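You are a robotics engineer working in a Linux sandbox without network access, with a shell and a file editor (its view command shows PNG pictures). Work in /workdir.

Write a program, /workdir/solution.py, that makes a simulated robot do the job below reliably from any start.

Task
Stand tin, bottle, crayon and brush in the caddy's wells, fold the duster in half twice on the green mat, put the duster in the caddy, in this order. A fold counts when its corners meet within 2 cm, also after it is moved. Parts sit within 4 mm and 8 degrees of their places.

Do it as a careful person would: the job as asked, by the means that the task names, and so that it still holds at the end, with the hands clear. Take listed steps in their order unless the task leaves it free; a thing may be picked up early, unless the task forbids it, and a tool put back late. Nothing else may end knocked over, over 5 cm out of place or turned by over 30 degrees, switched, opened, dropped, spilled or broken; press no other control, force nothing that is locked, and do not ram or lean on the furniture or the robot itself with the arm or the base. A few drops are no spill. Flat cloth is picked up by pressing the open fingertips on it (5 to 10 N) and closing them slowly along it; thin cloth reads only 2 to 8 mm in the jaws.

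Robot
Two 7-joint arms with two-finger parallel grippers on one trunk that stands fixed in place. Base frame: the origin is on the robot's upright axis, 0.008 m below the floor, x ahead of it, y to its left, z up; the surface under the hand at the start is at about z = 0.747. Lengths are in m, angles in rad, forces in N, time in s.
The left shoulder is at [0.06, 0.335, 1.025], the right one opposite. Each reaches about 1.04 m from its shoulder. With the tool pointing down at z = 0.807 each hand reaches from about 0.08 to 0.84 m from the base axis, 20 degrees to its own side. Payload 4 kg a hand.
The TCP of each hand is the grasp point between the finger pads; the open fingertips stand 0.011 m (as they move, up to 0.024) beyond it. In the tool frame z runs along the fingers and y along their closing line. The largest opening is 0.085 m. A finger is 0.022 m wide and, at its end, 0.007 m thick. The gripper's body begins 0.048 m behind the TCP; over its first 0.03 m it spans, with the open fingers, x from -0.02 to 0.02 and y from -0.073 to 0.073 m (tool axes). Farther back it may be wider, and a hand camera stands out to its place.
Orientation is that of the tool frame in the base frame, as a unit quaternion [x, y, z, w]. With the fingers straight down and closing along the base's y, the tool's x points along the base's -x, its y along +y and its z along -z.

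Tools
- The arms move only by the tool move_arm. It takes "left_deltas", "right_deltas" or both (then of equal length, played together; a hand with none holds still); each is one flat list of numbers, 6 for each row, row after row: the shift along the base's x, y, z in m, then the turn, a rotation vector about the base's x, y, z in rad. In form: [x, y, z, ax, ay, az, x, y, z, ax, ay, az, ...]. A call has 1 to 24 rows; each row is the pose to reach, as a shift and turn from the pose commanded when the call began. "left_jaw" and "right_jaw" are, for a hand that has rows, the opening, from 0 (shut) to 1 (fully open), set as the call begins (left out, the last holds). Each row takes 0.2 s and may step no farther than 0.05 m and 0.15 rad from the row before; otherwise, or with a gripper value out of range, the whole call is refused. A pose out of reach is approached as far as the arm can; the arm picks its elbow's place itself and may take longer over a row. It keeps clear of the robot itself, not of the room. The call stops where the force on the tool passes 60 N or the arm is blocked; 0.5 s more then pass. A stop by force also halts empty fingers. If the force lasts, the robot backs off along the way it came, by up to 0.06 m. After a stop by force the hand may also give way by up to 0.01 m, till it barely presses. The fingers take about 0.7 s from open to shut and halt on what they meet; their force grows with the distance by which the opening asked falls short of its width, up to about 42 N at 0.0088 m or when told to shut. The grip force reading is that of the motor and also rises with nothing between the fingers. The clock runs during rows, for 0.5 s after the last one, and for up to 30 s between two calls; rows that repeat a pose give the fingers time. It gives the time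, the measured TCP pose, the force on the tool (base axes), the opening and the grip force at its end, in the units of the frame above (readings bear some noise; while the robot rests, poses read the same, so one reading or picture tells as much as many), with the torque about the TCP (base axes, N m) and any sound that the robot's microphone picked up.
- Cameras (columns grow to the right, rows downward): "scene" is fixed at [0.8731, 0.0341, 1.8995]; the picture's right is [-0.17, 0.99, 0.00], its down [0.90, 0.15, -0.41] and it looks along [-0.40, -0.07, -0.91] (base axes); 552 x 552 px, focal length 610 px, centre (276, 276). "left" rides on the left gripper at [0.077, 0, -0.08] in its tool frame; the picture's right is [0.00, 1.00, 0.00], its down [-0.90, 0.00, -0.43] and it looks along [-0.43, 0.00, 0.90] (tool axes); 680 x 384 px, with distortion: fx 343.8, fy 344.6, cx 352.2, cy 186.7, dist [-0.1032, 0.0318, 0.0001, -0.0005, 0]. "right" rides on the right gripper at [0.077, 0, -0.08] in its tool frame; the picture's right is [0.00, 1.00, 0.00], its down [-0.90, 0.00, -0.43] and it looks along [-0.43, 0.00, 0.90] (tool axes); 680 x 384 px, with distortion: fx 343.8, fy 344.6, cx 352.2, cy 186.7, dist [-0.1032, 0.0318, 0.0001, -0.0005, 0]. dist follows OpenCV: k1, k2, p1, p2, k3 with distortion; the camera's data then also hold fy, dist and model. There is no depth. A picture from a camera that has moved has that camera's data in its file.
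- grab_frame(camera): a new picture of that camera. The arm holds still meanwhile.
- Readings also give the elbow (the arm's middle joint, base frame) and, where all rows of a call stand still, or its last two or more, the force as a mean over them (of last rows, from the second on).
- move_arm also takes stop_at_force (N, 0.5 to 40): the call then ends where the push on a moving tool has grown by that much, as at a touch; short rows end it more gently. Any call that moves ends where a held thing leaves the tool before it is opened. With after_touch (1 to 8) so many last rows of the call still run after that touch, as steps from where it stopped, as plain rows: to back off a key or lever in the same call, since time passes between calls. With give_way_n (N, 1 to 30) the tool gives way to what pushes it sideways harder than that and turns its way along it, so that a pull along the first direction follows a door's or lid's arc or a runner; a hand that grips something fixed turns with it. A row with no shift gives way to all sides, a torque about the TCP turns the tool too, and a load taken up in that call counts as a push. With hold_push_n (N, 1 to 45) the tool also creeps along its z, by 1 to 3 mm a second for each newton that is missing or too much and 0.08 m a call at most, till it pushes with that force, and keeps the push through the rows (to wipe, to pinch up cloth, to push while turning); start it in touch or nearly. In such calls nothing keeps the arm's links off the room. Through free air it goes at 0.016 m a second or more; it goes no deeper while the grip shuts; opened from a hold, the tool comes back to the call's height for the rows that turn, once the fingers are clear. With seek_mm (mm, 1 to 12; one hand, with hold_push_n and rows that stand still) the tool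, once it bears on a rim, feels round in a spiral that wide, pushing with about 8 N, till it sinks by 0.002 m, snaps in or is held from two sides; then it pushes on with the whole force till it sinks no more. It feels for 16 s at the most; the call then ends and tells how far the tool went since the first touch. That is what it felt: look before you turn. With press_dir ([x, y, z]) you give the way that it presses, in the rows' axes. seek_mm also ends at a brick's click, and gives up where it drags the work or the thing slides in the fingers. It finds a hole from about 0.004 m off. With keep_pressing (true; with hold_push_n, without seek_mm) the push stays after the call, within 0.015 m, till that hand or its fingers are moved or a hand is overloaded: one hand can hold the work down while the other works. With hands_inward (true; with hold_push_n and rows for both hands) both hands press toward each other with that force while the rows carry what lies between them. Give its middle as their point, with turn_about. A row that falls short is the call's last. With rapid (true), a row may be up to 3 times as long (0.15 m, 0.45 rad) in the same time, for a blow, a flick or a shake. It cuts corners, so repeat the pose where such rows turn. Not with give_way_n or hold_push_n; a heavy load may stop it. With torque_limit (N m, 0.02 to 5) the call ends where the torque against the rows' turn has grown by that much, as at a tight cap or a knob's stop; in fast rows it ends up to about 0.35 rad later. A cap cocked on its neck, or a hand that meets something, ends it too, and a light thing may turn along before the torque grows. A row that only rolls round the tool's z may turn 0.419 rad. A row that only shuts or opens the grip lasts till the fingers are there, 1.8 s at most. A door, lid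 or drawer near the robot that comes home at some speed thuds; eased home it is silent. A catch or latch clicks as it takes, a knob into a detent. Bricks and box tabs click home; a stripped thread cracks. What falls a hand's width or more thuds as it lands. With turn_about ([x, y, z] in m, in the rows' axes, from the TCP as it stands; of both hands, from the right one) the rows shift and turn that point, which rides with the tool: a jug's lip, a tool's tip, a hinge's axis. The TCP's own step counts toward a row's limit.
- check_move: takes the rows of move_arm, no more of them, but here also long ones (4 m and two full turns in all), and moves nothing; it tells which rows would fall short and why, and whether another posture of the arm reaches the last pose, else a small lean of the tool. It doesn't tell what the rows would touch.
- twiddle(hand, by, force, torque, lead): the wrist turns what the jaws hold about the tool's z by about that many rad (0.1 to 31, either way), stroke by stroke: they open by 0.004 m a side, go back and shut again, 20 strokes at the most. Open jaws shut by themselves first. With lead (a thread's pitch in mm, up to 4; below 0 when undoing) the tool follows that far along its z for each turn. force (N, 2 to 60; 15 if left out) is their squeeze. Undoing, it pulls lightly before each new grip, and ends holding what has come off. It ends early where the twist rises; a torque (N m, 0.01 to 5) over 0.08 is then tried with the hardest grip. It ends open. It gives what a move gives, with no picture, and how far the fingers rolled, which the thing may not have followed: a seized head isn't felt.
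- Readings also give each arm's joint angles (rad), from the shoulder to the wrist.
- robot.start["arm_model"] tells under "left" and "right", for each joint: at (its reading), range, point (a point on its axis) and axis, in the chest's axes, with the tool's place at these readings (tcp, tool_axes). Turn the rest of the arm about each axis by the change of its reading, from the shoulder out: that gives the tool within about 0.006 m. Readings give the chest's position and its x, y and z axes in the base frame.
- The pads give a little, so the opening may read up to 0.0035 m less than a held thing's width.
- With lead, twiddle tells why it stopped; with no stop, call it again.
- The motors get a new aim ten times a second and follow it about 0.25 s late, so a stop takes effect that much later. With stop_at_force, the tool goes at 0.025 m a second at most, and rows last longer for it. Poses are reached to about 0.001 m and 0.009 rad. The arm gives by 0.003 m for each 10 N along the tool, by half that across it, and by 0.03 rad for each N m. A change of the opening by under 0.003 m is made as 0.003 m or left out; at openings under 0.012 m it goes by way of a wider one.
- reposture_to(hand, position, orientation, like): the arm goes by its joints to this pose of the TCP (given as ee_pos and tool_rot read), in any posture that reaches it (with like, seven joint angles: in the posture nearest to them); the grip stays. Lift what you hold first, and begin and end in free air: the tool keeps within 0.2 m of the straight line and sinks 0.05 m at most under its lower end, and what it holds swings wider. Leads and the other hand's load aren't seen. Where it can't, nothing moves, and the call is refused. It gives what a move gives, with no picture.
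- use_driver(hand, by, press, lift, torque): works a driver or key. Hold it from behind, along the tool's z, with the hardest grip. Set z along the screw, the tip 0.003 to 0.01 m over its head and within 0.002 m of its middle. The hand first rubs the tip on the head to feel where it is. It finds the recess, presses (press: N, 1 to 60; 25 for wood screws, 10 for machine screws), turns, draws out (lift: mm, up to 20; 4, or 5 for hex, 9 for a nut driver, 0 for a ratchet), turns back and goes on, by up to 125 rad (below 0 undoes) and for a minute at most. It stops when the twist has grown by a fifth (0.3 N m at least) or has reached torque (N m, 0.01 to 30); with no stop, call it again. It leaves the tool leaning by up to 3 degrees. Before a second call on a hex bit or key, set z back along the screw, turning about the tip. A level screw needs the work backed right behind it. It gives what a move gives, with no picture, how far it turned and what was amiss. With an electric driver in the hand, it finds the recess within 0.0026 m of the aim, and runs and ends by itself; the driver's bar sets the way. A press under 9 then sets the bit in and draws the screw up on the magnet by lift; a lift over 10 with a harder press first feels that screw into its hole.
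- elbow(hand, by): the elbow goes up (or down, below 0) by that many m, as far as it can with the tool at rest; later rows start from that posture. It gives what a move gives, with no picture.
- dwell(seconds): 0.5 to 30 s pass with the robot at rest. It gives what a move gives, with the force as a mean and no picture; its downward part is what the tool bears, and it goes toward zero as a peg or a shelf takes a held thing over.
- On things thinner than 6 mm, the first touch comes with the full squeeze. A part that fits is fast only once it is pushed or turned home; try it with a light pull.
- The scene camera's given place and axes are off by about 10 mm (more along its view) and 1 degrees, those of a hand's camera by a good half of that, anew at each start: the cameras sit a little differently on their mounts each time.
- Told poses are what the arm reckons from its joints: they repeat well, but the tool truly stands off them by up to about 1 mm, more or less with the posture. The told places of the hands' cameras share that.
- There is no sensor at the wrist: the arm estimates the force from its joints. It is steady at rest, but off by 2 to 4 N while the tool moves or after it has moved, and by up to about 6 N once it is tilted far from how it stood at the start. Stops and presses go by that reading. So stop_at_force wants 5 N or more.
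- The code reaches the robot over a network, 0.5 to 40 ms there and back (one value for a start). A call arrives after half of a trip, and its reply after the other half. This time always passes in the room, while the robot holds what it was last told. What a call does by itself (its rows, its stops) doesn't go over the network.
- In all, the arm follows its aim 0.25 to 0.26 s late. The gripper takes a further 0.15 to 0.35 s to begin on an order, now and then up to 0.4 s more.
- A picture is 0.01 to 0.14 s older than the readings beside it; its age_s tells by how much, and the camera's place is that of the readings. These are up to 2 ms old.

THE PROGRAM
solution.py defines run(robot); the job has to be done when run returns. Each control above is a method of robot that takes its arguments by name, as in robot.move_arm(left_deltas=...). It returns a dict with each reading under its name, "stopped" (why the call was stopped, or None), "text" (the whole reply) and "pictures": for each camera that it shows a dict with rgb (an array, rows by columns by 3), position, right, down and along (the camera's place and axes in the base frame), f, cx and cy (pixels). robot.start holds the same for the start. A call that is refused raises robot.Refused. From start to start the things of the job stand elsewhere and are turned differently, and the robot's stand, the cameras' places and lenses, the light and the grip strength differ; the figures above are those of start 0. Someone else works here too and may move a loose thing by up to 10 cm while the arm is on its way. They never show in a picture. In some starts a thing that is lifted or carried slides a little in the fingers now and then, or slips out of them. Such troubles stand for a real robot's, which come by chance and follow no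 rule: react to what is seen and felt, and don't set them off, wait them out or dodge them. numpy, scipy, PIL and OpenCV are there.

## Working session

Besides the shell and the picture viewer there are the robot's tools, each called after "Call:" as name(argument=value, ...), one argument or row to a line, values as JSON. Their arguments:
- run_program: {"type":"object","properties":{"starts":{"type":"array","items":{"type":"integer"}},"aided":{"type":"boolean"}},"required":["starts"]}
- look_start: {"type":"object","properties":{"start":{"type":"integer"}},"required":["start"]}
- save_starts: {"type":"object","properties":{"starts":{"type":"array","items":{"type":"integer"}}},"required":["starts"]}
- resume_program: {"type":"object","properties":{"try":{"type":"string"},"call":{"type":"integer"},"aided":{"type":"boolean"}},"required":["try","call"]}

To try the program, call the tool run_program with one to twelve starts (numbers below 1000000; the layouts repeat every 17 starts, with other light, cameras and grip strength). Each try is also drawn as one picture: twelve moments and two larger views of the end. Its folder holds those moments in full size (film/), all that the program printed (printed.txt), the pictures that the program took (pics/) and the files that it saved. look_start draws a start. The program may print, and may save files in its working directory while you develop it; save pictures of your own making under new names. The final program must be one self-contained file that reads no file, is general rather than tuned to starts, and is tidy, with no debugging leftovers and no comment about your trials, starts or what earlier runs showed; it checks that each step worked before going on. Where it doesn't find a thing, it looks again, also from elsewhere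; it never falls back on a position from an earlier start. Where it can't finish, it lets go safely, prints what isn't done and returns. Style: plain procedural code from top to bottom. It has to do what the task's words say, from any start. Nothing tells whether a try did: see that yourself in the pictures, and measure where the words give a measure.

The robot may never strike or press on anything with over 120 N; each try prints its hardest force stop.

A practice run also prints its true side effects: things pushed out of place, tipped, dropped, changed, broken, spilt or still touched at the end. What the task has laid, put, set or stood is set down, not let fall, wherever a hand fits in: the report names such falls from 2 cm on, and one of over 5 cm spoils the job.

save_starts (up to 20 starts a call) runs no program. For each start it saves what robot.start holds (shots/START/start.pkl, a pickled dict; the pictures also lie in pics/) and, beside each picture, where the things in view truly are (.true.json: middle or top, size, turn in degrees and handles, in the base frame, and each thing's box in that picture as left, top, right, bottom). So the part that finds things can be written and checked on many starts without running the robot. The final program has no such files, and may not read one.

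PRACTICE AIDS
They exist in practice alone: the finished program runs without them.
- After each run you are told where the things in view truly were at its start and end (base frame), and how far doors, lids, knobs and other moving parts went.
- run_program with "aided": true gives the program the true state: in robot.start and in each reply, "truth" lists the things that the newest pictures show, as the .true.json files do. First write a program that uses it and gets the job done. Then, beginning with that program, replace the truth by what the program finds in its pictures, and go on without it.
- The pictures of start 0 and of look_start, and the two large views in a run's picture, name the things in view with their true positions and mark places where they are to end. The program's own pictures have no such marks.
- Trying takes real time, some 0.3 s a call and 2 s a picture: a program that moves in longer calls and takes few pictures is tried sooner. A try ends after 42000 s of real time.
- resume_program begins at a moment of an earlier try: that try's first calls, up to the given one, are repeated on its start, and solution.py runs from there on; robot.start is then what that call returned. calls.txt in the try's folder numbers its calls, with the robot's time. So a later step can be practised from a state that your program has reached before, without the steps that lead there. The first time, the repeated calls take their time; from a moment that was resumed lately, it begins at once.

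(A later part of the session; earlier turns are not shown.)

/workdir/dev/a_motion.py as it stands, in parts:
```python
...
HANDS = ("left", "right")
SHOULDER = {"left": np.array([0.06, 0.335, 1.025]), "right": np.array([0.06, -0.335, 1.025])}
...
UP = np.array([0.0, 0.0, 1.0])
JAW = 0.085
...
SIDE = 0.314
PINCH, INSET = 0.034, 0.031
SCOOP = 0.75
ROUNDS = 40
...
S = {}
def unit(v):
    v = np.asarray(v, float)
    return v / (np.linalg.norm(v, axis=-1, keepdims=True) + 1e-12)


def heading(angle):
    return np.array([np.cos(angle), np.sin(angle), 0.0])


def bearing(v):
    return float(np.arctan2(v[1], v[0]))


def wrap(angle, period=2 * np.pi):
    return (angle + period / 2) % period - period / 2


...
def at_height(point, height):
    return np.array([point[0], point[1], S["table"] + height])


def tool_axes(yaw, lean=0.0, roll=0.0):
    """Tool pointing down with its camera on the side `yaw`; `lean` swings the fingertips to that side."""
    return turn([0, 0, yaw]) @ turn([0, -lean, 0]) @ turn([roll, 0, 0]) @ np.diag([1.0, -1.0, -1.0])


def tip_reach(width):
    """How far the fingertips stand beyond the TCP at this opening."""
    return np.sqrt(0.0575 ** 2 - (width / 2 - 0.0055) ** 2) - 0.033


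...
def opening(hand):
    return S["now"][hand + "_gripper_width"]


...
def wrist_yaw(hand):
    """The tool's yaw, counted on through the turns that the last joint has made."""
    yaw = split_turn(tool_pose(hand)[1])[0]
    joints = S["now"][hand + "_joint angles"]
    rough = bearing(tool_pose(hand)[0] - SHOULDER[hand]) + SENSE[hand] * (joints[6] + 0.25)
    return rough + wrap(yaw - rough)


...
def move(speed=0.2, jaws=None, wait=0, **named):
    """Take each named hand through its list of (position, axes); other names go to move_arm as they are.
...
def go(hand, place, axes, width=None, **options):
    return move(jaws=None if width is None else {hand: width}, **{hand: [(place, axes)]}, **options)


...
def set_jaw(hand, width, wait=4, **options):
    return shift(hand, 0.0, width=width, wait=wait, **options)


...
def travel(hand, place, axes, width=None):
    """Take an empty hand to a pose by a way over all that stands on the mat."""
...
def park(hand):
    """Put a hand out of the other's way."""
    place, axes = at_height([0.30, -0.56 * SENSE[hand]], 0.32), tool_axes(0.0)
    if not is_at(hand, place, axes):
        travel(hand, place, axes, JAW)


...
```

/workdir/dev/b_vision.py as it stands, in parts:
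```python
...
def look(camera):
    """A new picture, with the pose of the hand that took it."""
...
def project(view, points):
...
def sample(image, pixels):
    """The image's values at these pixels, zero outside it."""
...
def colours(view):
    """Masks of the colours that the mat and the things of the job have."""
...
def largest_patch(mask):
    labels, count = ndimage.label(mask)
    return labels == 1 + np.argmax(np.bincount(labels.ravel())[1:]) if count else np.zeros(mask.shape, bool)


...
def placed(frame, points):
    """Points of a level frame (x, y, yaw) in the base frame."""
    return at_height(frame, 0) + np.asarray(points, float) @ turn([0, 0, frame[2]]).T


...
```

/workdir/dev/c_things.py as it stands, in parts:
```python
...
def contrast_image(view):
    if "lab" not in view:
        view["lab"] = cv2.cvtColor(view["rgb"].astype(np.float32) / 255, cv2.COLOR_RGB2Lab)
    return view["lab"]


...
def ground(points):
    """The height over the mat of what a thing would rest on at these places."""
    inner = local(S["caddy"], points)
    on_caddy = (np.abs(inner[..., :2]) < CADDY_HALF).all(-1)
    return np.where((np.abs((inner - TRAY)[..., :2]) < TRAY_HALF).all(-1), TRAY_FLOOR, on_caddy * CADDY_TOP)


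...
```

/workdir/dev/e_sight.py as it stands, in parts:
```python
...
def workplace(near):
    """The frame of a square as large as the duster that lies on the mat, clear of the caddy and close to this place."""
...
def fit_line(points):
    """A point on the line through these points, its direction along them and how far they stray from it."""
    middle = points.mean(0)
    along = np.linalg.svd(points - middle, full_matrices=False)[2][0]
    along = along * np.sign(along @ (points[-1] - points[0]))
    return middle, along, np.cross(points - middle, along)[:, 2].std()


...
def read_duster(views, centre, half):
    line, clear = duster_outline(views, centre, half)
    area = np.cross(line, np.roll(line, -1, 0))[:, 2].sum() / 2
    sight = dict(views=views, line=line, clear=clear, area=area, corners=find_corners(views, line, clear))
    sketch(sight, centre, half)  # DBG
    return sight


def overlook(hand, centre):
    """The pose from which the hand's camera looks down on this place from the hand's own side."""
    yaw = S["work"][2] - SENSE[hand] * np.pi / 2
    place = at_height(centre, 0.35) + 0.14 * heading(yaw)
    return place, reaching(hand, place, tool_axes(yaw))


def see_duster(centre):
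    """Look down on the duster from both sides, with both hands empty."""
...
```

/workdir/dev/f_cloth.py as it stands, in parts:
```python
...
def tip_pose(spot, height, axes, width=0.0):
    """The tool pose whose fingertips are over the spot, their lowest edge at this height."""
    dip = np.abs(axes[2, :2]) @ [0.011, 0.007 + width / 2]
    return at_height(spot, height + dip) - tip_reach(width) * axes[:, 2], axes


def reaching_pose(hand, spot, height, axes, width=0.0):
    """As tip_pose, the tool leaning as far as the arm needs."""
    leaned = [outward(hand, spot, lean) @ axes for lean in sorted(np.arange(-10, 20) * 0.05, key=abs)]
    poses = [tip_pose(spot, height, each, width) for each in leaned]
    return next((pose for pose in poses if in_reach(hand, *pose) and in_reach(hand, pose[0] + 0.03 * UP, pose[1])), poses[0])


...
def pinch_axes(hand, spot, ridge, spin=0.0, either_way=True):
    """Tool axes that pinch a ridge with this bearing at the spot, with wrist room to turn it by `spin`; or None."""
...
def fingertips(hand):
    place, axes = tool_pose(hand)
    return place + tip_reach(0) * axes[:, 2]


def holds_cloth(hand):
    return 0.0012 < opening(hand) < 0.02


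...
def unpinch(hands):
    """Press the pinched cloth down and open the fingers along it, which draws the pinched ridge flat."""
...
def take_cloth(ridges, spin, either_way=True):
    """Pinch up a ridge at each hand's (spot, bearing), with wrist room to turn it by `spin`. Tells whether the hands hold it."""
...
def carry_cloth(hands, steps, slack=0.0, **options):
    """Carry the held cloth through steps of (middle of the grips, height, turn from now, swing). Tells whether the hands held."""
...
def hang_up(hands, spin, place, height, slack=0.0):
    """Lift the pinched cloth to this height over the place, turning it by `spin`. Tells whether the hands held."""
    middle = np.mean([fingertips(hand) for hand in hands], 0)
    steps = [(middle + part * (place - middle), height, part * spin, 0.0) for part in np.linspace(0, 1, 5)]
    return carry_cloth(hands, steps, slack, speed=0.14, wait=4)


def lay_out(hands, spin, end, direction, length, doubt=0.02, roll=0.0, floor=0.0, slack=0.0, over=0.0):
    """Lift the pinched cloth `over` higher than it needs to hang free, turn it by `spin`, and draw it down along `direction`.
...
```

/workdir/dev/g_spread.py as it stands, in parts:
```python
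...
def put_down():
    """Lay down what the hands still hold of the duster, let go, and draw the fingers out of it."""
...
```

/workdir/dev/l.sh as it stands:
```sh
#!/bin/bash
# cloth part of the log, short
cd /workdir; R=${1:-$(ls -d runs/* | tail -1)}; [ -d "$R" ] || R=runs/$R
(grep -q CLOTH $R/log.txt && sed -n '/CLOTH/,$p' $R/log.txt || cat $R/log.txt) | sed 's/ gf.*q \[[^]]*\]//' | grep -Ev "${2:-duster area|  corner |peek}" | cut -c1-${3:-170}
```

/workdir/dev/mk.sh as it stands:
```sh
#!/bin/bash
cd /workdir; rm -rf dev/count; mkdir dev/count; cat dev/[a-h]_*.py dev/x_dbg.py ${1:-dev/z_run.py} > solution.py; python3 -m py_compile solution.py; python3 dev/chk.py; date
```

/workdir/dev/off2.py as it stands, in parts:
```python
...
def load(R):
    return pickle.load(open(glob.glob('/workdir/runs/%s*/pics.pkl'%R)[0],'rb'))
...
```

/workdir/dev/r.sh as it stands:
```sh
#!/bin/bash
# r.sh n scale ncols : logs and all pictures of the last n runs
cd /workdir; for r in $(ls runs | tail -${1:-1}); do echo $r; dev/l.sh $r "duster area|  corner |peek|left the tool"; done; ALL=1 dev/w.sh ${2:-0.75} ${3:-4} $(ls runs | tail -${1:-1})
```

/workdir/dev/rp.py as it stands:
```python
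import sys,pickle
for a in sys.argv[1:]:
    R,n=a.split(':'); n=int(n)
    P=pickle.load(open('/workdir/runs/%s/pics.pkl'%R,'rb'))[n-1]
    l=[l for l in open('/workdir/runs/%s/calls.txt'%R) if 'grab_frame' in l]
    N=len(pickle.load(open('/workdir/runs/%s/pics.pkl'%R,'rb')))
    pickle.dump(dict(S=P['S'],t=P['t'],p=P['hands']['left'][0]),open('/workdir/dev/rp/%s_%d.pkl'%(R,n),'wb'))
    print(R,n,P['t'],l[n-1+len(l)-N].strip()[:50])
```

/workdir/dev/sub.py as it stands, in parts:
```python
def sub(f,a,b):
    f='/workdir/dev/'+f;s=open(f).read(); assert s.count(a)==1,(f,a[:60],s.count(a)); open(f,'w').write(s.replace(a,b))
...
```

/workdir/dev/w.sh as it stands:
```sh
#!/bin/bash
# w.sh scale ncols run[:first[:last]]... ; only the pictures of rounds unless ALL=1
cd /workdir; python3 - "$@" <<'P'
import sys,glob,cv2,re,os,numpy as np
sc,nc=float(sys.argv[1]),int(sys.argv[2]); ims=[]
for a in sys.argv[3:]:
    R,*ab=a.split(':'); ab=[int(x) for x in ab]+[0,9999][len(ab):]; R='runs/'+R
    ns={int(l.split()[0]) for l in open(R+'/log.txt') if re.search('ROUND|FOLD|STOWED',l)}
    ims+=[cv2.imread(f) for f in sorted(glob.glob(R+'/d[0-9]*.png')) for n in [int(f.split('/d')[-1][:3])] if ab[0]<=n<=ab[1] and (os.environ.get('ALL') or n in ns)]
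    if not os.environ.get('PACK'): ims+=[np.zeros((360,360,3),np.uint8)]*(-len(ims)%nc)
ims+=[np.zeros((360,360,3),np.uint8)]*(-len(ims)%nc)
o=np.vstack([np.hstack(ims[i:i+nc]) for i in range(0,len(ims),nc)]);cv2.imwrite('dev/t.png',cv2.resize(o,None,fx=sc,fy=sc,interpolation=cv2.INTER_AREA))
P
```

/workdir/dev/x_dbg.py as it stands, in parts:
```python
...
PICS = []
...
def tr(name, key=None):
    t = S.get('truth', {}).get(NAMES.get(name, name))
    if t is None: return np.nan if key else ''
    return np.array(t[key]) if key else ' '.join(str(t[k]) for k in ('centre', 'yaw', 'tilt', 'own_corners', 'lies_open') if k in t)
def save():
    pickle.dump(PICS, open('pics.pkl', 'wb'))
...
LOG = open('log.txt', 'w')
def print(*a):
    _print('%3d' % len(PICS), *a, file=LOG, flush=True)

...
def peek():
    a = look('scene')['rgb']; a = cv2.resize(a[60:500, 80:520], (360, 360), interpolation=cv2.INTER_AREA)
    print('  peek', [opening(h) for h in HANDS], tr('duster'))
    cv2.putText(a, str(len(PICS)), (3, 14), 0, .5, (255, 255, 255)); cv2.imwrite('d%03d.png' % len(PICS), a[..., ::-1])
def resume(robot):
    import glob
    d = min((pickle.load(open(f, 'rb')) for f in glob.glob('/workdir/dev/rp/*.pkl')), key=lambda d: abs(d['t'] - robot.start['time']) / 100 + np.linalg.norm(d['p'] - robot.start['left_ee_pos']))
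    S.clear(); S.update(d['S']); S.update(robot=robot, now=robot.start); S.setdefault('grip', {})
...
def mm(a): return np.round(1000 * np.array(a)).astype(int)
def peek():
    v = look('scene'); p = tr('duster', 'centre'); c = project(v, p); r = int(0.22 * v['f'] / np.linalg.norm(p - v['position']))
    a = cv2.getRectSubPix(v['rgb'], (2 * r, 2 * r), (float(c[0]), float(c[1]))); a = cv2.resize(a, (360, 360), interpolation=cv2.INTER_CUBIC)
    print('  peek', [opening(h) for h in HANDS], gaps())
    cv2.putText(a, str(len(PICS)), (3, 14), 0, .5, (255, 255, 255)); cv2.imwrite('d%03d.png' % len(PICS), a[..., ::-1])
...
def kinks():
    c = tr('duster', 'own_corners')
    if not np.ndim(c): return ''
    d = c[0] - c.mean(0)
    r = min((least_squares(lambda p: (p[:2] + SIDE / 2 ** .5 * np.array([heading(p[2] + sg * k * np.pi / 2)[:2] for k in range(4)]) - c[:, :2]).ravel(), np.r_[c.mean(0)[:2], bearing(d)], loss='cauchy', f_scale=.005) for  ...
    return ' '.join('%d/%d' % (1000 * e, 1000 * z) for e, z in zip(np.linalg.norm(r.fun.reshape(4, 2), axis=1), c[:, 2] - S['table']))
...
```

View /workdir/dev/t.png

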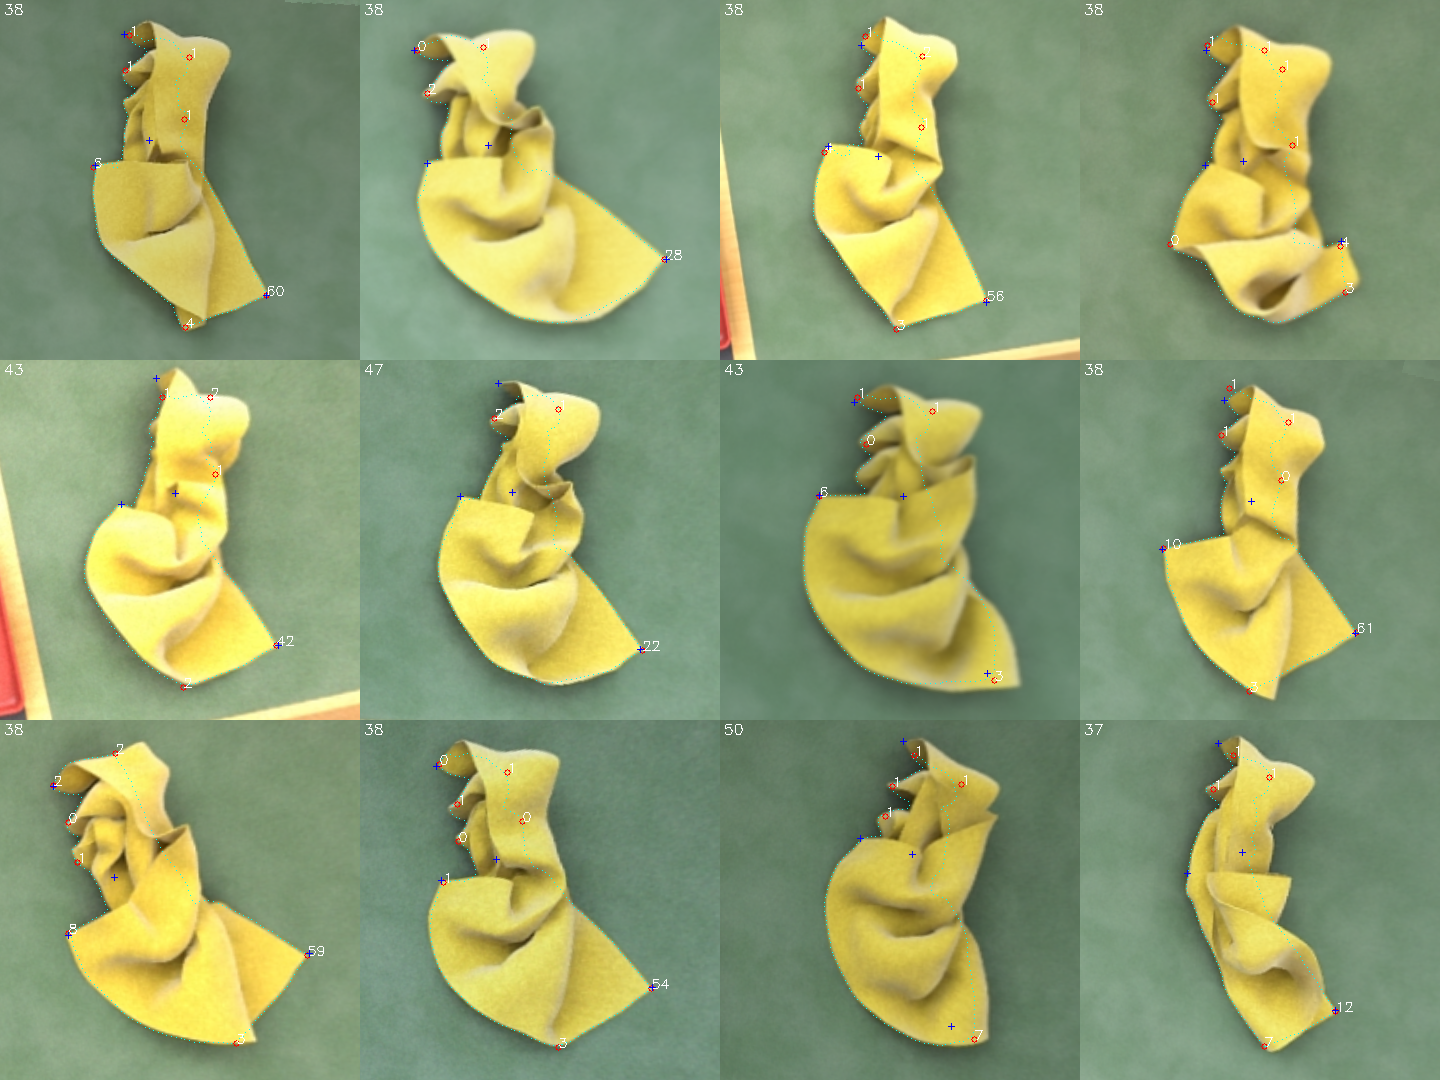

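```bash
cd /workdir; python3 - <<'P'
import glob,cv2,numpy as np,re,pickle
ims=[]
for R in sorted(glob.glob('runs/105_*')):
    k=0;prev=''
    for l in open(R+'/log.txt'):
        if 'by hem' in l: prev='H'
        if '!short' in l: prev=''
        if 'ROUND' in l:
            a=float(re.search(r'area (\S+)',l).group(1))
            if a>0.76 and prev=='H':
                im=cv2.imread(R+'/d%03d.png'%int(l.split()[0])); cv2.putText(im,R[-3:]+' %.2f'%a,(60,14),0,.5,(255,255,255)); ims.append(im)
            prev=''
print(len(ims))
ims=ims[:20]; ims+=[np.zeros((360,360,3),np.uint8)]*(-len(ims)%5)
cv2.imwrite('dev/t.png',cv2.resize(np.vstack([np.hstack(ims[i:i+5]) for i in range(0,len(ims),5)]),None,fx=.85,fy=.85,interpolation=cv2.INTER_AREA))
d=pickle.load(open(glob.glob('shots/*/start.pkl')[0],'rb'))
print(d['arm_model'])
P
```

```text
23
{'left': {'at': [0.13456, 0.60039, -0.55152, 1.2507, 0.30578, 1.37131, 2.47575], 'range': [[-3.05433, 3.05433], [-2.19911, 2.19911], [-3.05433, 3.05433], [0.03491, 2.53073], [-3.05433, 3.05433], [-2.04204, 2.04204], [-3.05433, 3.05433]], 'point': [[0.06, 0.33, -0.1284], [0.0607, 0.3353, 0.0], [0.1793, 0.3257, 0.1736], [0.2937, 0.3047, 0.3491], [0.4508, 0.1734, 0.3099], [0.5323, 0.109, 0.289], [0.5323, 0.1087, 0.1216]], 'axis': [[0.0, 0.0, -1.0], [0.1342, 0.991, 0.0], [0.5598, -0.0758, 0.8252], [0.5427, 0.786, -0.296], [0.7705, -0.6062, -0.197], [0.6182, 0.786, -0.0008], [0.0003, -0.0013, -1.0]], 'slides': [False, False, False, False, False, False, False], 'tcp': [0.5323, 0.1085, -0.0205], 'tool_axes': [[-1.0, 0.0006, -0.0003], [0.0006, 1.0, -0.0013], [0.0003, -0.0013, -1.0]]}, 'right': {'at': [-0.33615, 0.46688, -0.84875, 1.50762, 0.3557, 1.32767, 2.59635], 'range': [[-3.05433, 3.05433], [-2.19911, 2.19911], [-3.05433, 3.05433], [0.03491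, 2.53073], [-3.05433, 3.05433], [-2.04204, 2.04204], [-3.05433, 3.05433]], 'point': [[0.06, -0.33, -0.1284], [0.0582, -0.3351, 0.0], [0.1455, -0.3723, 0.1879], [0.2322, -0.3982, 0.3779], [0.4026, -0.2879, 0.3299], [0.4904, -0.2344, 0.3045], [0.4904, -0.2342, 0.137]], 'axis': [[0.0, 0.0, 1.0], [0.3298, 0.944, 0.0], [-0.4249, 0.1484, -0.893], [-0.4147, 0.845, 0.3377], [-0.8299, -0.5034, 0.2404], [-0.5186, 0.855, -0.0002], [-0.0004, 0.0001, 1.0]], 'slides': [False, False, False, False, False, False, False], 'tcp': [0.4904, -0.2343, -0.005], 'tool_axes': [[-1.0, -0.0001, -0.0004], [-0.0001, 1.0, -0.0001], [0.0004, -0.0001, -1.0]]}}
```

View /workdir/dev/t.png

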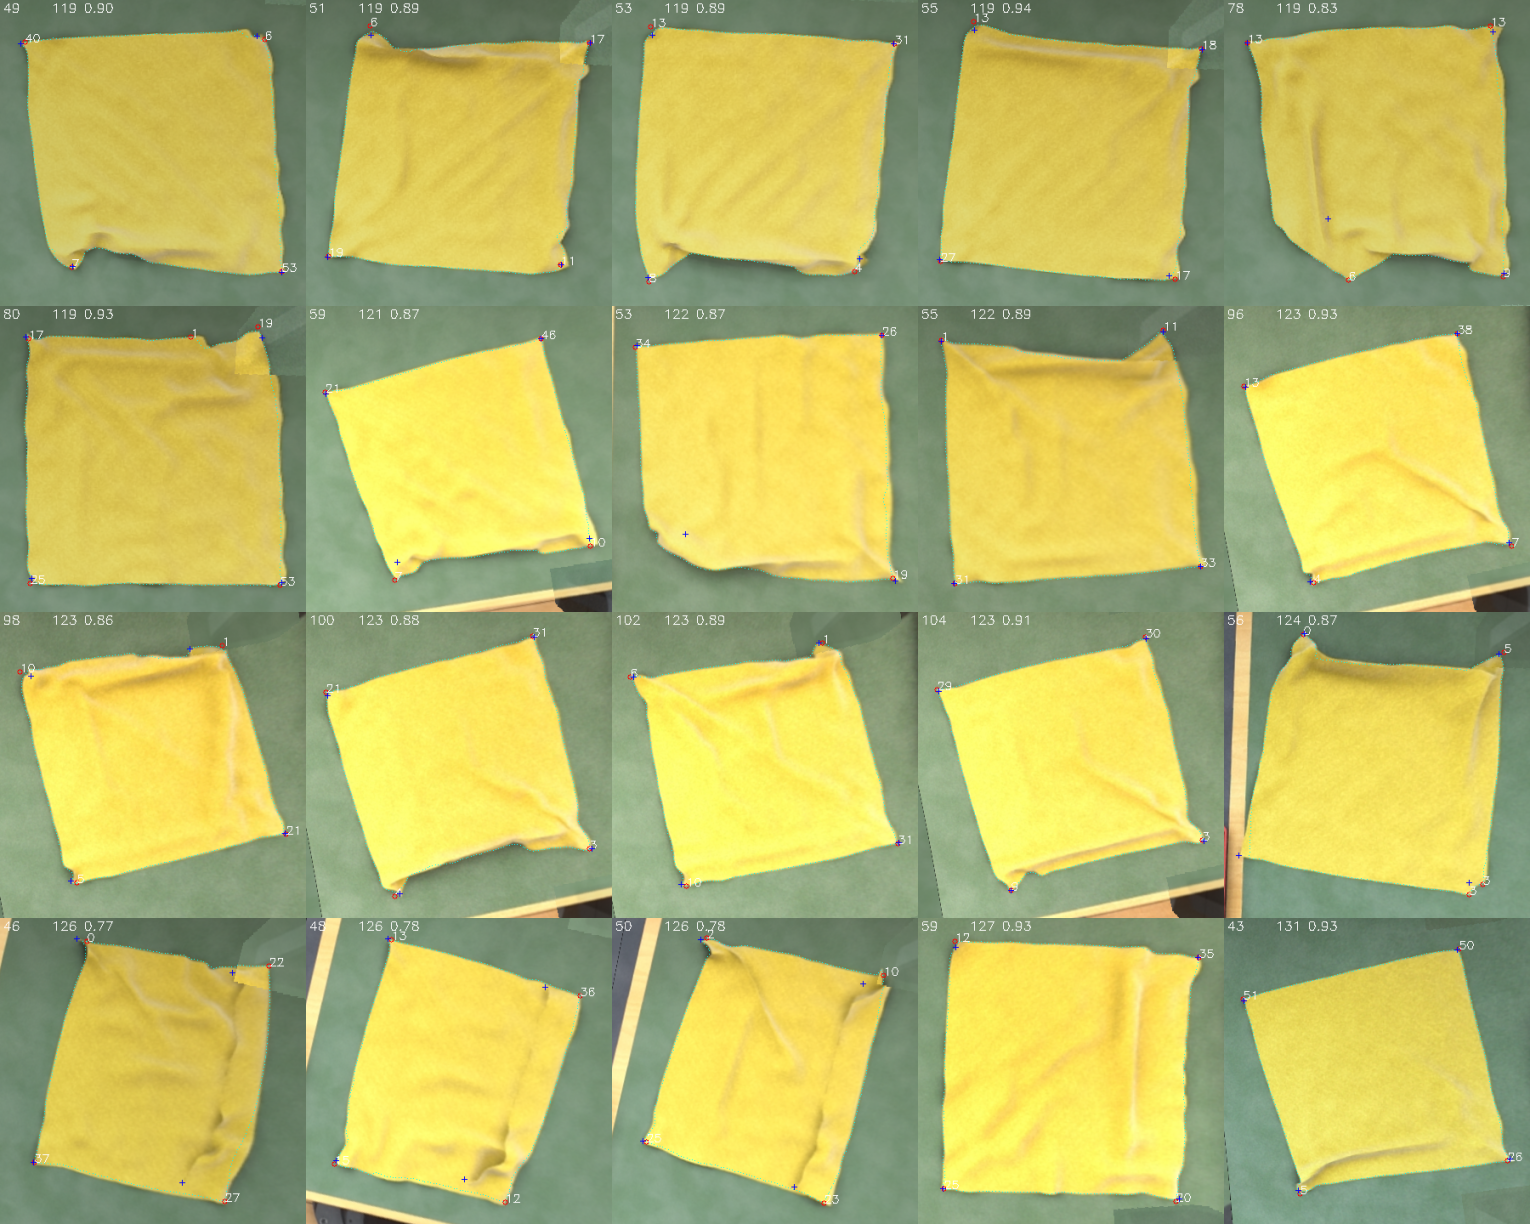

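```bash
cd /workdir; mkdir -p bak; cp -r dev bak/dev_105; python3 dev/rp.py 105_start131:36 105_start119:36; grep -n "187.8\|18[0-3]\.[0-9]" runs/105_start131/calls.txt | cut -c1-100 | head; cat dev/sub.py; sed -n '/^def obstacles/,/^def [a-z_]*(/p;/^def clearance/,/^def [a-z_]*(/p;/^def check_caddy/,/^def [a-z_]*(/p;/^def note_duster/,/^def [a-z_]*(/p;/^def survey/,/^def [a-z_]*(/p' dev/d_stand.py
```

```text
105_start131 36 184.2 107 184.2 s grab_frame
105_start119 36 186.2 110 186.2 s grab_frame
103:103 180.8 s move_arm
104:104 182.2 s move_arm
105:105 182.8 s move_arm
108:108 187.8 s move_arm
109:109 187.8 s grab_frame
110:110 187.8 s grab_frame
def sub(f,a,b):
    f='/workdir/dev/'+f;s=open(f).read(); assert s.count(a)==1,(f,a[:60],s.count(a)); open(f,'w').write(s.replace(a,b))
def redef(f,name,b):
    import re
    f='/workdir/dev/'+f;s=open(f).read();m=re.search(r'^def %s\(.*?(?=\n\n\n|\n*\Z)'%name,s,re.S|re.M);assert m,name
    t=s[:m.start()]+b.strip('\n')+s[m.end():] if b else s[:m.start()]+s[m.end():].lstrip('\n')
    open(f,'w').write(t)
def survey(hand, round_=0):
    """Pictures from high up that together show the mat; each round looks from other places."""
    park(other_hand(hand))
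    places = placed(S["mat"], [[-0.14 + 0.07 * (round_ % 2), y, 0] for y in (0.15, -0.12)])
    return [look_from(hand, place, 0.46, S["mat"][2] - bearing(place - SHOULDER[hand]) + 0.4 * round_, 0.3) for place in places]


def locate_caddy(views):
def note_duster(views):
    """Remember where the duster lies, so that the fingers keep off it."""
    grid = level_grid(S["mat"], 0.55, 0.004, 0.008)
    on_mat = (np.abs(local(S["mat"], grid)[..., :2]) < MAT_HALF).all(-1)
    patch = largest_patch(ndimage.binary_opening((colour_map(views, "yellow", grid)[0] > 0.7) & on_mat, np.ones((2, 2))))
    heights = np.minimum(ndimage.distance_transform_edt(patch) * 0.006, 0.05)
    S["heap"] = (grid + heights[..., None] * UP)[::2, ::2][patch[::2, ::2]]


# ---------------------------------------------------------------- standing the things in their wells

def well_place(name, height):
def obstacles(name):
    """Points on the other things, the caddy and the duster."""
    points = [body(THINGS[other], pose) for other, pose in S["poses"].items() if other != name and pose is not None]
    caddy = [outline(*CADDY_HALF, 0, z, 0.008)[0] for z in (0.01, CADDY_TOP - 0.002)]
    caddy += [[[x, y, CADDY_TOP - 0.002] for x in np.linspace(-0.11, 0.11, 23) for y in (0.078, 0.1, 0.125)]]
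    return np.vstack(points + [placed(S["caddy"], np.vstack(caddy)), S["heap"]])


def clearance(place, axes, width, points):
def clearance(place, axes, width, points):
    """How far the gripper and its camera stay from these points."""
    tip, inner = tip_reach(width), width / 2
    own = (points - place) @ axes
    own[:, 1] = np.abs(own[:, 1])
    boxes = np.array([[[-0.011, inner - 0.008, tip - 0.016], [0.011, inner + 0.010, tip]],
                      [[-0.012, inner - 0.008, tip - 0.036], [0.012, inner + 0.018, tip - 0.016]],
                      [[-0.02, 0.0, -0.08], [0.02, max(inner + 0.034, 0.062), tip - 0.05]],
                      [[-0.02, inner, tip - 0.05], [0.02, inner + 0.034, tip - 0.036]],
                      [[-0.047, 0.0, -0.3], [0.047, 0.064, -0.07]],
                      [[0.04, 0.0, -0.18], [0.11, 0.04, -0.068]]])[:, :, None]
    return np.linalg.norm(np.maximum(np.maximum(boxes[:, 0] - own, own - boxes[:, 1]), 0), axis=-1).min()


def grips(thing, pose, lean):
def check_caddy(target, aside=-0.6):
    """A close picture of this place on the caddy (in its own frame), which is looked for anew if it has moved."""
    park("left")
    for _ in range(3):
        view = look_from("right", placed(S["caddy"], target), 0.26, aside)
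        frame, share = fit_caddy(view, S["caddy"], 14)
        if share > 0.55:
            S["caddy"] = frame
            return view
        locate_caddy([view])
    raise RuntimeError("the caddy was lost from sight")


def is_seated(view, name):
```

```bash
cd /workdir; cat > dev/g_air.py <<'P'


# ---------------------------------------------------------------- shaking the duster out

def hem_ridges(sight):
    """Places just inside the outline, each with the bearing that leads inward; first those likeliest to be on a bare hem, a little way from a corner."""
    line, choices = sight["line"], []
    shades = [cv2.GaussianBlur(contrast_image(view), (0, 0), 1.0) for view in sight["views"]]
    for i in range(0, len(line), 4):
        middle, along, stray = fit_line(np.take(line, i + np.arange(-13, 14), axis=0, mode="wrap"))
        inward = np.cross(UP, along)
        patch = middle + np.array([a * along + b * inward for a in np.arange(-0.026, 0.027, 0.003) for b in np.arange(0.006, 0.03, 0.003)])
        uneven = np.mean([np.linalg.norm(sample(shade, project(view, patch)).std(0)) for view, shade in zip(sight["views"], shades)])
        nearness = max((np.sqrt(corner["rating"]) * np.interp(np.linalg.norm(middle - corner["tip"]), [0.04, 0.07, 0.11, 0.14], [0, 1, 1, 0])
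                        for corner in sight["corners"] if max(unit(middle - corner["tip"]) @ side for side in corner["sides"]) > 0.97), default=0.0)
        choices.append(((0.1 + nearness) / np.sqrt(1 + (stray / 0.001) ** 2 + (uneven / 4) ** 2), middle + 0.017 * inward, bearing(inward)))
    return [choice[1:] for choice in sorted(choices, key=lambda choice: -choice[0])]


def side_pose(point, around, distance):
    """The nearly level pose from which the right hand's camera sees the point this far off, turned by `around` from straight across."""
    axes = tool_axes(np.pi / 2 + 0.4 * around, LEVEL)
    return point - distance * heading(np.pi / 2 + around) + 0.07 * axes[:, 2] * [1, 1, 0], axes


def lowest_point(views, centre, half, step):
    """The lowest point of the hanging duster within this box, as all these pictures agree on it; or None."""
    grid = centre + np.stack(np.meshgrid(*[np.arange(-each, each + step / 2, step) for each in half], indexing="ij"), -1)
    solid = np.all([sample(colours(view)["yellow"], project(view, grid)) > 0.3 for view in views], 0)
    points = grid[solid & largest_patch(ndimage.binary_dilation(solid))]
    if len(points) < 50 or points[:, 2].min() < grid[..., 2].min() + step:
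        return None
    return points[points[:, 2] < points[:, 2].min() + 0.003].mean(0)


def take_lowest_corner():
    """Close the right hand on the lowest corner of the duster that hangs from the left. Tells whether it holds it."""
    middle = at_height(fingertips("left"), 0.28)
    travel("right", *side_pose(middle + 0.08 * UP, 0.0, 0.32), JAW)
    tip = lowest_point([look("right")], middle, (0.12, 0, 0.17), 0.003)
    show('far', tip)  # DBG
    if tip is None or not carry_cloth(["left"], [(middle, fingertips("left")[2] - tip[2] + 0.17, 0.0, 0.0)], speed=0.08):
        return False
    tip, views = at_height(tip, 0.17), []
    for around in (0.55, -0.55, 0.0):
        go("right", *side_pose(tip, around, 0.23), wait=2)
        views.append(look("right"))
        show('side', tip)  # DBG
    tip = lowest_point(views, tip, (0.09, 0.11, 0.07), 0.002)
    show('hull', tip)  # DBG
    if tip is None:
        return False
    axes = tool_axes(np.pi / 2, LEVEL)
    place = tip + 0.014 * UP + (0.016 - tip_reach(0)) * axes[:, 2]
    if not move(speed=0.1, wait=2, right=[(place - 0.07 * axes[:, 2] - 0.05 * UP, axes), (place - 0.03 * UP, axes), (place, axes)]):
        return False
    look("right"); show('in jaws', tip)  # DBG
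    set_jaw("right", 0.03, wait=3)
    set_jaw("right", 0.0)
    look("right"); show('shut', tip)  # DBG
    return holds_cloth("right")


def stretch_across(middle):
    """Swing the duster that the left hand holds over the right till it hangs between them, over this place. Tells whether they held."""
    chord, start = fingertips("left") - fingertips("right"), (fingertips("left") + fingertips("right")) / 2
    paths = {hand: [] for hand in HANDS}
    for part in np.linspace(0, 1, 7)[1:]:
        half = (np.linalg.norm(chord) + 0.005 * part) / 2 * unit(np.cos(part * np.pi / 2) * unit(chord) + [0, np.sin(part * np.pi / 2), 0])
        upper, lower = [start + part * (middle - start) + way * half for way in (1, -1)]
        paths["left"].append(reaching_pose("left", upper, upper[2] - S["table"], tool_axes(-part * np.pi / 2)))
        paths["right"].append(tip_pose(lower, lower[2] - S["table"], tool_axes(np.pi / 2, LEVEL * (1 - part))))
    return move(speed=0.12, wait=3, **paths) and all(map(holds_cloth, HANDS))


def shake_out(spot, inward):
    """Hang the duster from this place, take its lowest corner, and lay it down between the two so that the next corner shows.

    Then take that too, and lay the duster out by the hem between them."""
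    work = S["work"]
    ahead = heading(work[2])
    park("right")
    if not (take_cloth({"left": (spot, inward)}, 0.0, either_way=False)
            and hang_up(["left"], -wrist_yaw("left"), at_height([0.56, work[1] + 0.03], 0), 0.56) and take_lowest_corner()
            and stretch_across(at_height([0.45, work[1] + 0.03], 0.36))):
        return
    peek(); look("right"); show('stretched', None)  # DBG
    if not lay_out(HANDS, work[2], placed(work, [0.14, 0.03, 0]), ahead, 0.8 * SIDE, doubt=0.06, over=0.06):
        return
    unpinch(["left"])
    travel("left", *overlook("left", at_height(work, 0)), JAW)
    sight, held = read_duster([look("left")], at_height(work, 0), 0.36), at_height(fingertips("right"), 0)
    corners = [each for each in sight["corners"] if abs(np.linalg.norm(each["tip"] - held) - SIDE + 0.015) < 0.03 and (held - each["tip"]) @ ahead > 0.17]
    print('   apex', [mm([np.linalg.norm(each["tip"] - held), each["rating"], *each["lengths"]]).tolist() for each in corners])  # DBG
    if corners:
        corner = max(corners, key=lambda each: each["rating"] - 3 * each["tip"] @ ahead)
        spot = corner["tip"] + S['v'].get('inset', INSET) * corner["inward"]
        spin = wrap(work[2] + np.pi / 2 - bearing(spot - held))
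        if take_cloth({"left": (spot, bearing(-corner["inward"]))}, spin):
            lay_out(HANDS, spin, placed(work, [-0.14, 0, 0]), -ahead, SIDE - 0.02, doubt=0.06, roll=S['v'].get('roll', 0), over=0.06)
P
python3 - <<'P'
import sys; sys.path.insert(0,'/workdir/dev')
from sub import *
sub('a_motion.py','SCOOP = 0.75','SCOOP, LEVEL = 0.75, 1.42')
P
cat >> dev/x_dbg.py <<'P'
def show(tag, p):
    v = PICS[-1]; a = v['rgb'].copy(); c = tr('duster', 'own_corners')
    if np.ndim(c):
        for q in project(v, c): cv2.drawMarker(a, (int(q[0]), int(q[1])), (0, 0, 255), cv2.MARKER_CROSS, 7)
    if p is not None: cv2.circle(a, tuple(int(x) for x in project(v, p)), 4, (255, 0, 0))
    print('  ', tag, None if p is None else mm(p - S['table'] * UP), '' if p is None or not np.ndim(c) else 'err %s next %d' % (mm(p - c[np.argmin(c[:, 2])]), 1000 * np.diff(np.sort(c[:, 2]))[0]), [opening(h) for h in HANDS])
    a = np.ascontiguousarray(a[:360, 172:532]); cv2.putText(a, '%d %s' % (len(PICS), tag), (3, 14), 0, .5, (255, 255, 255)); cv2.imwrite('d%03d.png' % len(PICS), a[..., ::-1])
P
cat > dev/y14.py <<'P'


def cycles(until):
    S["work"] = workplace([0.53, 0.12, 0]); print('CLOTH', S["work"].round(3))
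    centre = np.vstack([S["heap"], at_height(S["work"], 0)]).mean(0)
    for k in range(30):
        sight = see_duster(centre)
        print('ROUND', k, S["now"]["time"], 'area %.2f' % (sight["area"] / SIDE ** 2), kinks())
        if S["now"]["time"] > until: break
        S['v'] = VARS[(k + S['n']) % len(VARS)]; print('VAR', S['v'])
        spot, inward = next((s, i) for s, i in hem_ridges(sight) if abs(wrap(i - bearing(s - SHOULDER["left"]) + 0.25)) < 2.75 and not ground(s) and pinch_axes("left", s, i, either_way=False) is not None)
        shake_out(spot, inward)
        put_down()
        centre = at_height(S["work"], 0)

VARS = [dict(inset=0.026), dict(roll=-0.6)]

def run(robot):
    resume(robot)
    try:
        S['n'] = 0
        cycles(S['now']['time'] + 150)
    except Exception as e:
        import traceback; traceback.print_exc(file=LOG)
    finally:
        save()
P
dev/mk.sh dev/y14.py
```

```text
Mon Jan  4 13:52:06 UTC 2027
```

Call:
resume_program(
  try="105_start131",
  call=107,
  aided=true,
)

```text
start 131: the program ran to its end; ended at 355 s after 80 calls; force stops 0; side effects: none; picture: runs/106_start131/film.png
truly, at the start (base frame, m): caddy middle [0.495, -0.105, 0.744], turned -176.0 degrees; wax tin middle [0.352, 0.119, 0.745], turned 85.0 degrees; oil bottle middle [0.624, 0.196, 0.771], turned 50.0 degrees; filler crayon middle [0.407, 0.155, 0.764], turned 40.0 degrees; buffing brush middle [0.576, 0.114, 0.747], turned -164.0 degrees; duster middle [0.473, 0.398, 0.753], its own corners [[0.573, 0.458, 0.732], [0.492, 0.406, 0.732], [0.38, 0.27, 0.732], [0.473, 0.454, 0.732]], 27% lying open; green mat top [0.607, 0.163, 0.731], turned 98.0 degrees; caddy top [0.493, -0.072, 0.736], turned 4.0 degrees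; scrap tray middle [0.323, 0.616, 0.742], turned -82.0 degrees; shelf unit middle [0.466, 0.773, 0.779], turned -82.0 degrees; cherry insert middle [0.378, 0.768, 0.768], turned -82.0 degrees
truly, at the end (base frame, m): caddy middle [0.495, -0.105, 0.744], turned -176.0 degrees; wax tin middle [0.584, -0.212, 0.758], turned 32.0 degrees; oil bottle middle [0.523, -0.217, 0.783], turned -5.0 degrees; filler crayon middle [0.47, -0.221, 0.776], turned -4.0 degrees; buffing brush middle [0.415, -0.226, 0.759], turned 95.0 degrees; duster middle [0.608, 0.34, 0.74], its own corners [[0.701, 0.426, 0.732], [0.618, 0.349, 0.732], [0.703, 0.156, 0.742], [0.496, 0.318, 0.732]], 41% lying open; green mat top [0.607, 0.163, 0.731], turned 98.0 degrees; caddy top [0.493, -0.072, 0.736], turned 4.0 degrees; scrap tray middle [0.323, 0.616, 0.742], turned -82.0 degrees
```

```bash
cd /workdir; dev/r.sh 1 0.7 6
```

```text
106_start131
  0 CLOTH [0.511 0.269 0.127]
  2 ROUND 0 187.5 area 0.24 211/0 159/0 1/0 355/0
  2 VAR {'inset': 0.026}
  2    pinched 34 {'left': ([0.423, 0.333], 0.0019)}
  3    far [632 299 287] err [-4 -2 16] next 90 [0.0017, 0.0847]
  3   !short [0.738 0.171 0.901] 222.9 right [0.6868, 0.1358, 0.9552] F [-1.9, 1.2, 1.3] w 0.0847 ['right hand out of reach, approached as far as the arm can: row 6 (row 
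  4    side [632 299 170] err [ 1 17 21] next 90 [0.0017, 0.0847]
  5    side [632 299 170] err [ 1 17 20] next 90 [0.0017, 0.0847]
  6    side [632 299 170] err [ 1 17 20] next 89 [0.0017, 0.0847]
  6    hull [629 326 158] err [-2 44  8] next 89 [0.0017, 0.0847]
  6   !short [0.629 0.318 0.904] 228.7 right [0.6296, 0.2252, 0.8724] F [2.3, -0.3, 0.3] w 0.0847 ['right hand out of reach, approached as far as the arm can: row 5 (row 
  6   !reposture 256.6 right [0.5283, 0.1302, 1.1212] F [0.7, -0.3, 0.7] w 0.0847 
  8 ROUND 1 261.0 area 0.32 83/3 187/1 28/0 288/0
  8 VAR {'roll': -0.6}
  8    pinched 34 {'left': ([0.532, 0.206], 0.0019)}
  9    far [593 299 230] err [  3  40 -25] next 60 [0.0019, 0.0847]
 10    side [593 299 170] err [  6  40 -28] next 59 [0.0019, 0.0847]
 11    side [593 299 170] err [  6  40 -28] next 59 [0.0019, 0.0847]
 12    side [593 299 170] err [  6  40 -28] next 59 [0.0019, 0.0847]
 12    hull [585 263 202] err [-2  4  4] next 59 [0.0019, 0.0847]
 13    in jaws [585 263 202] err [-2  4  4] next 59 [0.0019, 0.0847]
 14    shut [585 263 202] err [-1 15  0] next 55 [0.0019, 0.0019]
 16    stretched None  [0.0019, 0.0019]
 17    apex []
 19 ROUND 2 355.5 area 0.40 129/0 319/0 52/10 1/0
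```

View /workdir/dev/t.png

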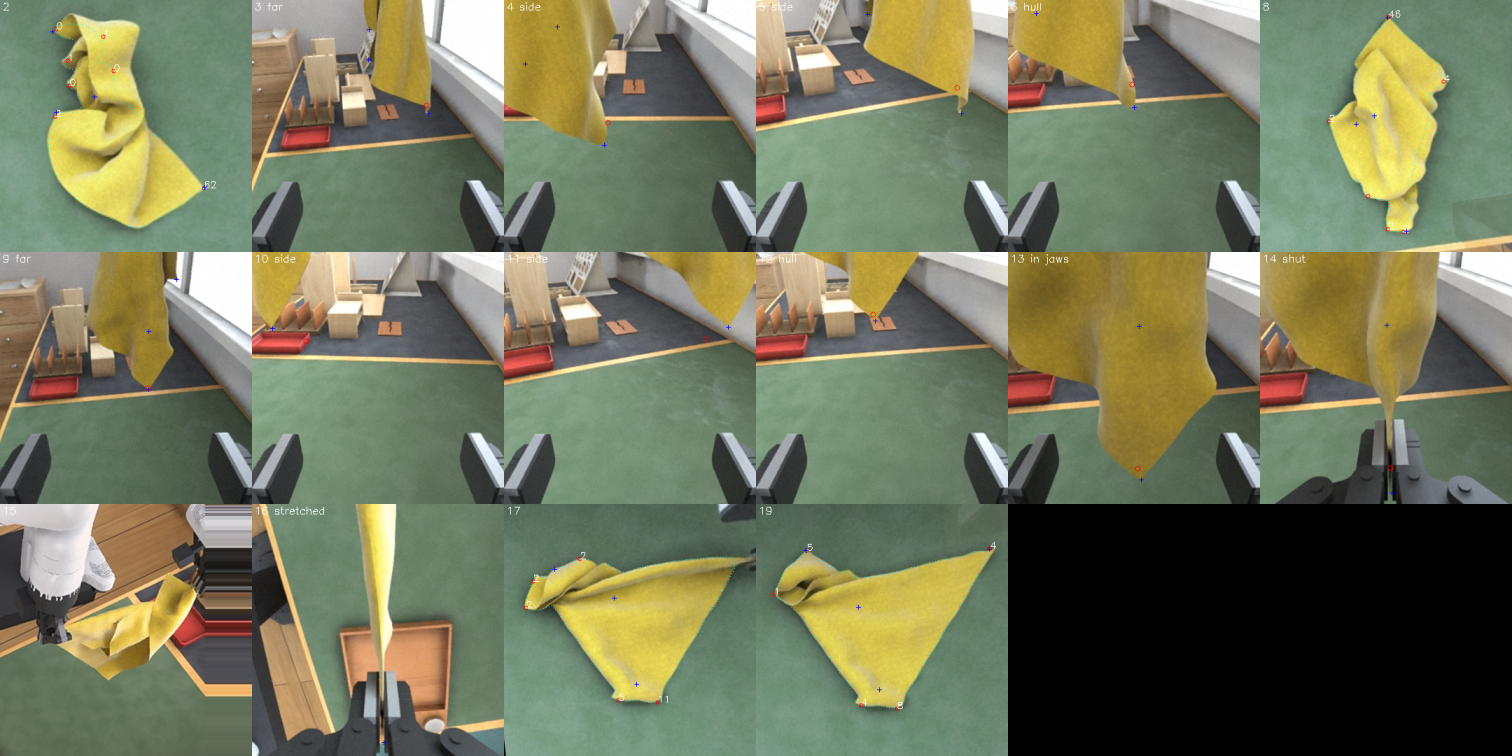

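```bash
cd /workdir; grep short runs/106_start131/log.txt | cut -c1-420; grep -E "^(2|3|4|5|6|9|1[0-6]) " runs/106_start131/moves.txt | awk '$2>205' | cut -c1-130 | grep -v "^6 2[4-9]"
```

```text
  3   !short [0.738 0.171 0.901] 222.9 right [0.6868, 0.1358, 0.9552] F [-1.9, 1.2, 1.3] w 0.0847 gf 0.1 q [3.1, -1.6, 1.6, 0.7, 0.1, 1.1, 1.6] ['right hand out of reach, approached as far as the arm can: row 6 (row 6: joint 1 at its end (1 is at the shoulder); short by 0.011 m and 0.017 rad)']
  6   !short [0.629 0.318 0.904] 228.7 right [0.6296, 0.2252, 0.8724] F [2.3, -0.3, 0.3] w 0.0847 gf 0.0 q [3.1, -1.8, 1.6, 1.1, 0.2, 0.5, 1.6] ['right hand out of reach, approached as far as the arm can: row 5 (row 5: joint 1 at its end (1 is at the shoulder); short by 0.005 m and 0.0 rad)']
2 209.2 left [0.4391, 0.3267, 1.3174] [0.4, -0.1, 0.3, 1.1, 0.0, 1.6, -1.9] [2.0, -0.2, -1.2] 0.0019
2 213.7 left [0.5499, 0.2999, 1.3179] [0.3, 0.2, 0.4, 0.8, -0.1, 1.7, 0.0] [1.0, -1.3, -1.2] 0.0017
2 218.8 right [0.5609, 0.0486, 1.0914] [2.6, -1.4, 1.5, 1.6, 0.3, 0.5, 1.1] [1.0, 0.0, 0.9] 0.0847
3 220.9 left [0.5555, 0.2994, 1.2061] [0.3, 0.3, 0.4, 1.0, -0.1, 1.7, 0.0] [1.4, -1.8, -3.1] 0.0017
3 222.9 right [0.6868, 0.1358, 0.9552] [3.1, -1.6, 1.6, 0.7, 0.1, 1.1, 1.6] [-1.9, 1.2, 1.3] 0.0847
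4 225.3 right [0.5274, 0.1703, 0.9014] [2.8, -1.7, 1.8, 1.9, 0.2, -0.2, 1.5] [0.9, 1.2, 1.2] 0.0847
5 227.0 right [0.6319, 0.1378, 0.9014] [2.9, -1.7, 1.7, 1.3, 0.2, 0.5, 1.6] [0.9, 1.6, 0.1] 0.0847
6 228.7 right [0.6296, 0.2252, 0.8724] [3.1, -1.8, 1.6, 1.1, 0.2, 0.5, 1.6] [2.3, -0.3, 0.3] 0.0847
6 234.0 right [0.2998, -0.5598, 1.0512] [1.4, -0.1, 2.2, 1.8, 0.1, 1.3, 0.7] [0.6, 0.9, 0.7] 0.0847
6 239.3 left [0.4529, 0.2614, 0.9274] [0.4, 0.3, 0.3, 1.9, -0.1, 0.9, -0.1] [0.8, -2.0, -1.6] 0.0017
9 293.6 left [0.5517, 0.2996, 1.2627] [0.5, 0.2, 0.7, 1.0, -0.2, 1.6, 0.1] [1.1, -1.3, -2.1] 0.0019
9 296.8 right [0.6968, 0.1703, 0.9009] [0.3, 1.7, 0.1, 0.0, -1.5, 1.5, 1.7] [-1.1, 0.2, 1.2] 0.0847
10 300.1 right [0.4881, 0.1708, 0.9011] [0.5, 1.0, -0.0, 1.9, -2.2, 1.3, 3.0] [1.0, 0.2, 1.7] 0.0847
11 301.9 right [0.5932, 0.1384, 0.9006] [0.3, 1.1, 0.0, 1.4, -1.8, 1.3, 2.5] [-1.6, -0.6, -0.3] 0.0847
12 304.8 right [0.5853, 0.2549, 0.949] [0.5, 1.1, 0.0, 1.3, -1.8, 1.1, 2.4] [0.3, 0.7, 2.3] 0.0847
13 310.9 right [0.585, 0.2549, 0.9485] [0.5, 1.1, -0.0, 1.3, -1.8, 1.1, 2.4] [0.5, 0.3, 2.3] 0.03
13 317.2 right [0.585, 0.2549, 0.9485] [0.5, 1.1, -0.0, 1.3, -1.8, 1.1, 2.4] [0.4, 0.3, 2.3] 0.0019
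14 323.2 left [0.4499, 0.4497, 1.1156] [0.1, 0.2, 0.5, 1.4, -0.1, 1.6, 2.0] [1.2, -1.6, -2.5] 0.0019
14 323.2 right [0.4494, 0.1482, 1.1144] [0.9, 0.9, 0.0, 0.1, -0.0, 2.1, 0.7] [1.3, 0.0, 0.2] 0.0019
16 326.7 left [0.2793, 0.4217, 1.0908] [0.2, -0.2, 0.4, 1.9, 0.1, 1.5, 1.7] [1.8, -1.9, -2.0] 0.0019
16 326.7 right [0.3174, 0.1234, 1.093] [1.0, 0.5, -0.0, 1.0, 0.0, 1.6, 0.6] [-0.3, 0.6, 0.3] 0.0019
16 332.0 left [0.5738, 0.4593, 0.8149] [-0.0, 0.8, 0.4, 1.5, -0.4, 0.9, 2.0] [0.3, -1.6, -3.0] 0.0019
16 332.0 right [0.6097, 0.1586, 0.8164] [0.7, 1.2, -0.0, 0.6, 0.0, 1.2, 1.0] [1.0, -1.8, -0.3] 0.0019
16 333.8 left [0.6269, 0.4656, 0.7657] [-0.0, 1.0, 0.4, 1.3, -0.4, 0.9, 1.9] [-0.1, -1.9, -1.5] 0.0019
16 333.8 right [0.6603, 0.1632, 0.7678] [0.7, 1.2, -0.1, 0.6, 0.1, 1.0, 1.0] [-0.7, -0.3, -0.6] 0.0019
16 335.2 left [0.6266, 0.4655, 0.7705] [-0.0, 0.9, 0.4, 1.3, -0.4, 0.9, 1.9] [1.5, -2.1, -3.9] 0.024
16 336.4 left [0.6265, 0.4654, 0.8048] [-0.0, 0.9, 0.4, 1.3, -0.4, 1.0, 1.9] [0.4, -1.5, -3.3] 0.024
16 337.2 left [0.6262, 0.4657, 0.8669] [-0.0, 0.8, 0.4, 1.3, -0.3, 1.1, 1.9] [1.2, 0.0, -2.4] 0.024
16 342.6 left [0.494, 0.4074, 1.0809] [0.6, 0.6, 1.4, 1.4, -0.6, 1.6, -1.0] [0.7, -1.1, -2.4] 0.0852
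```

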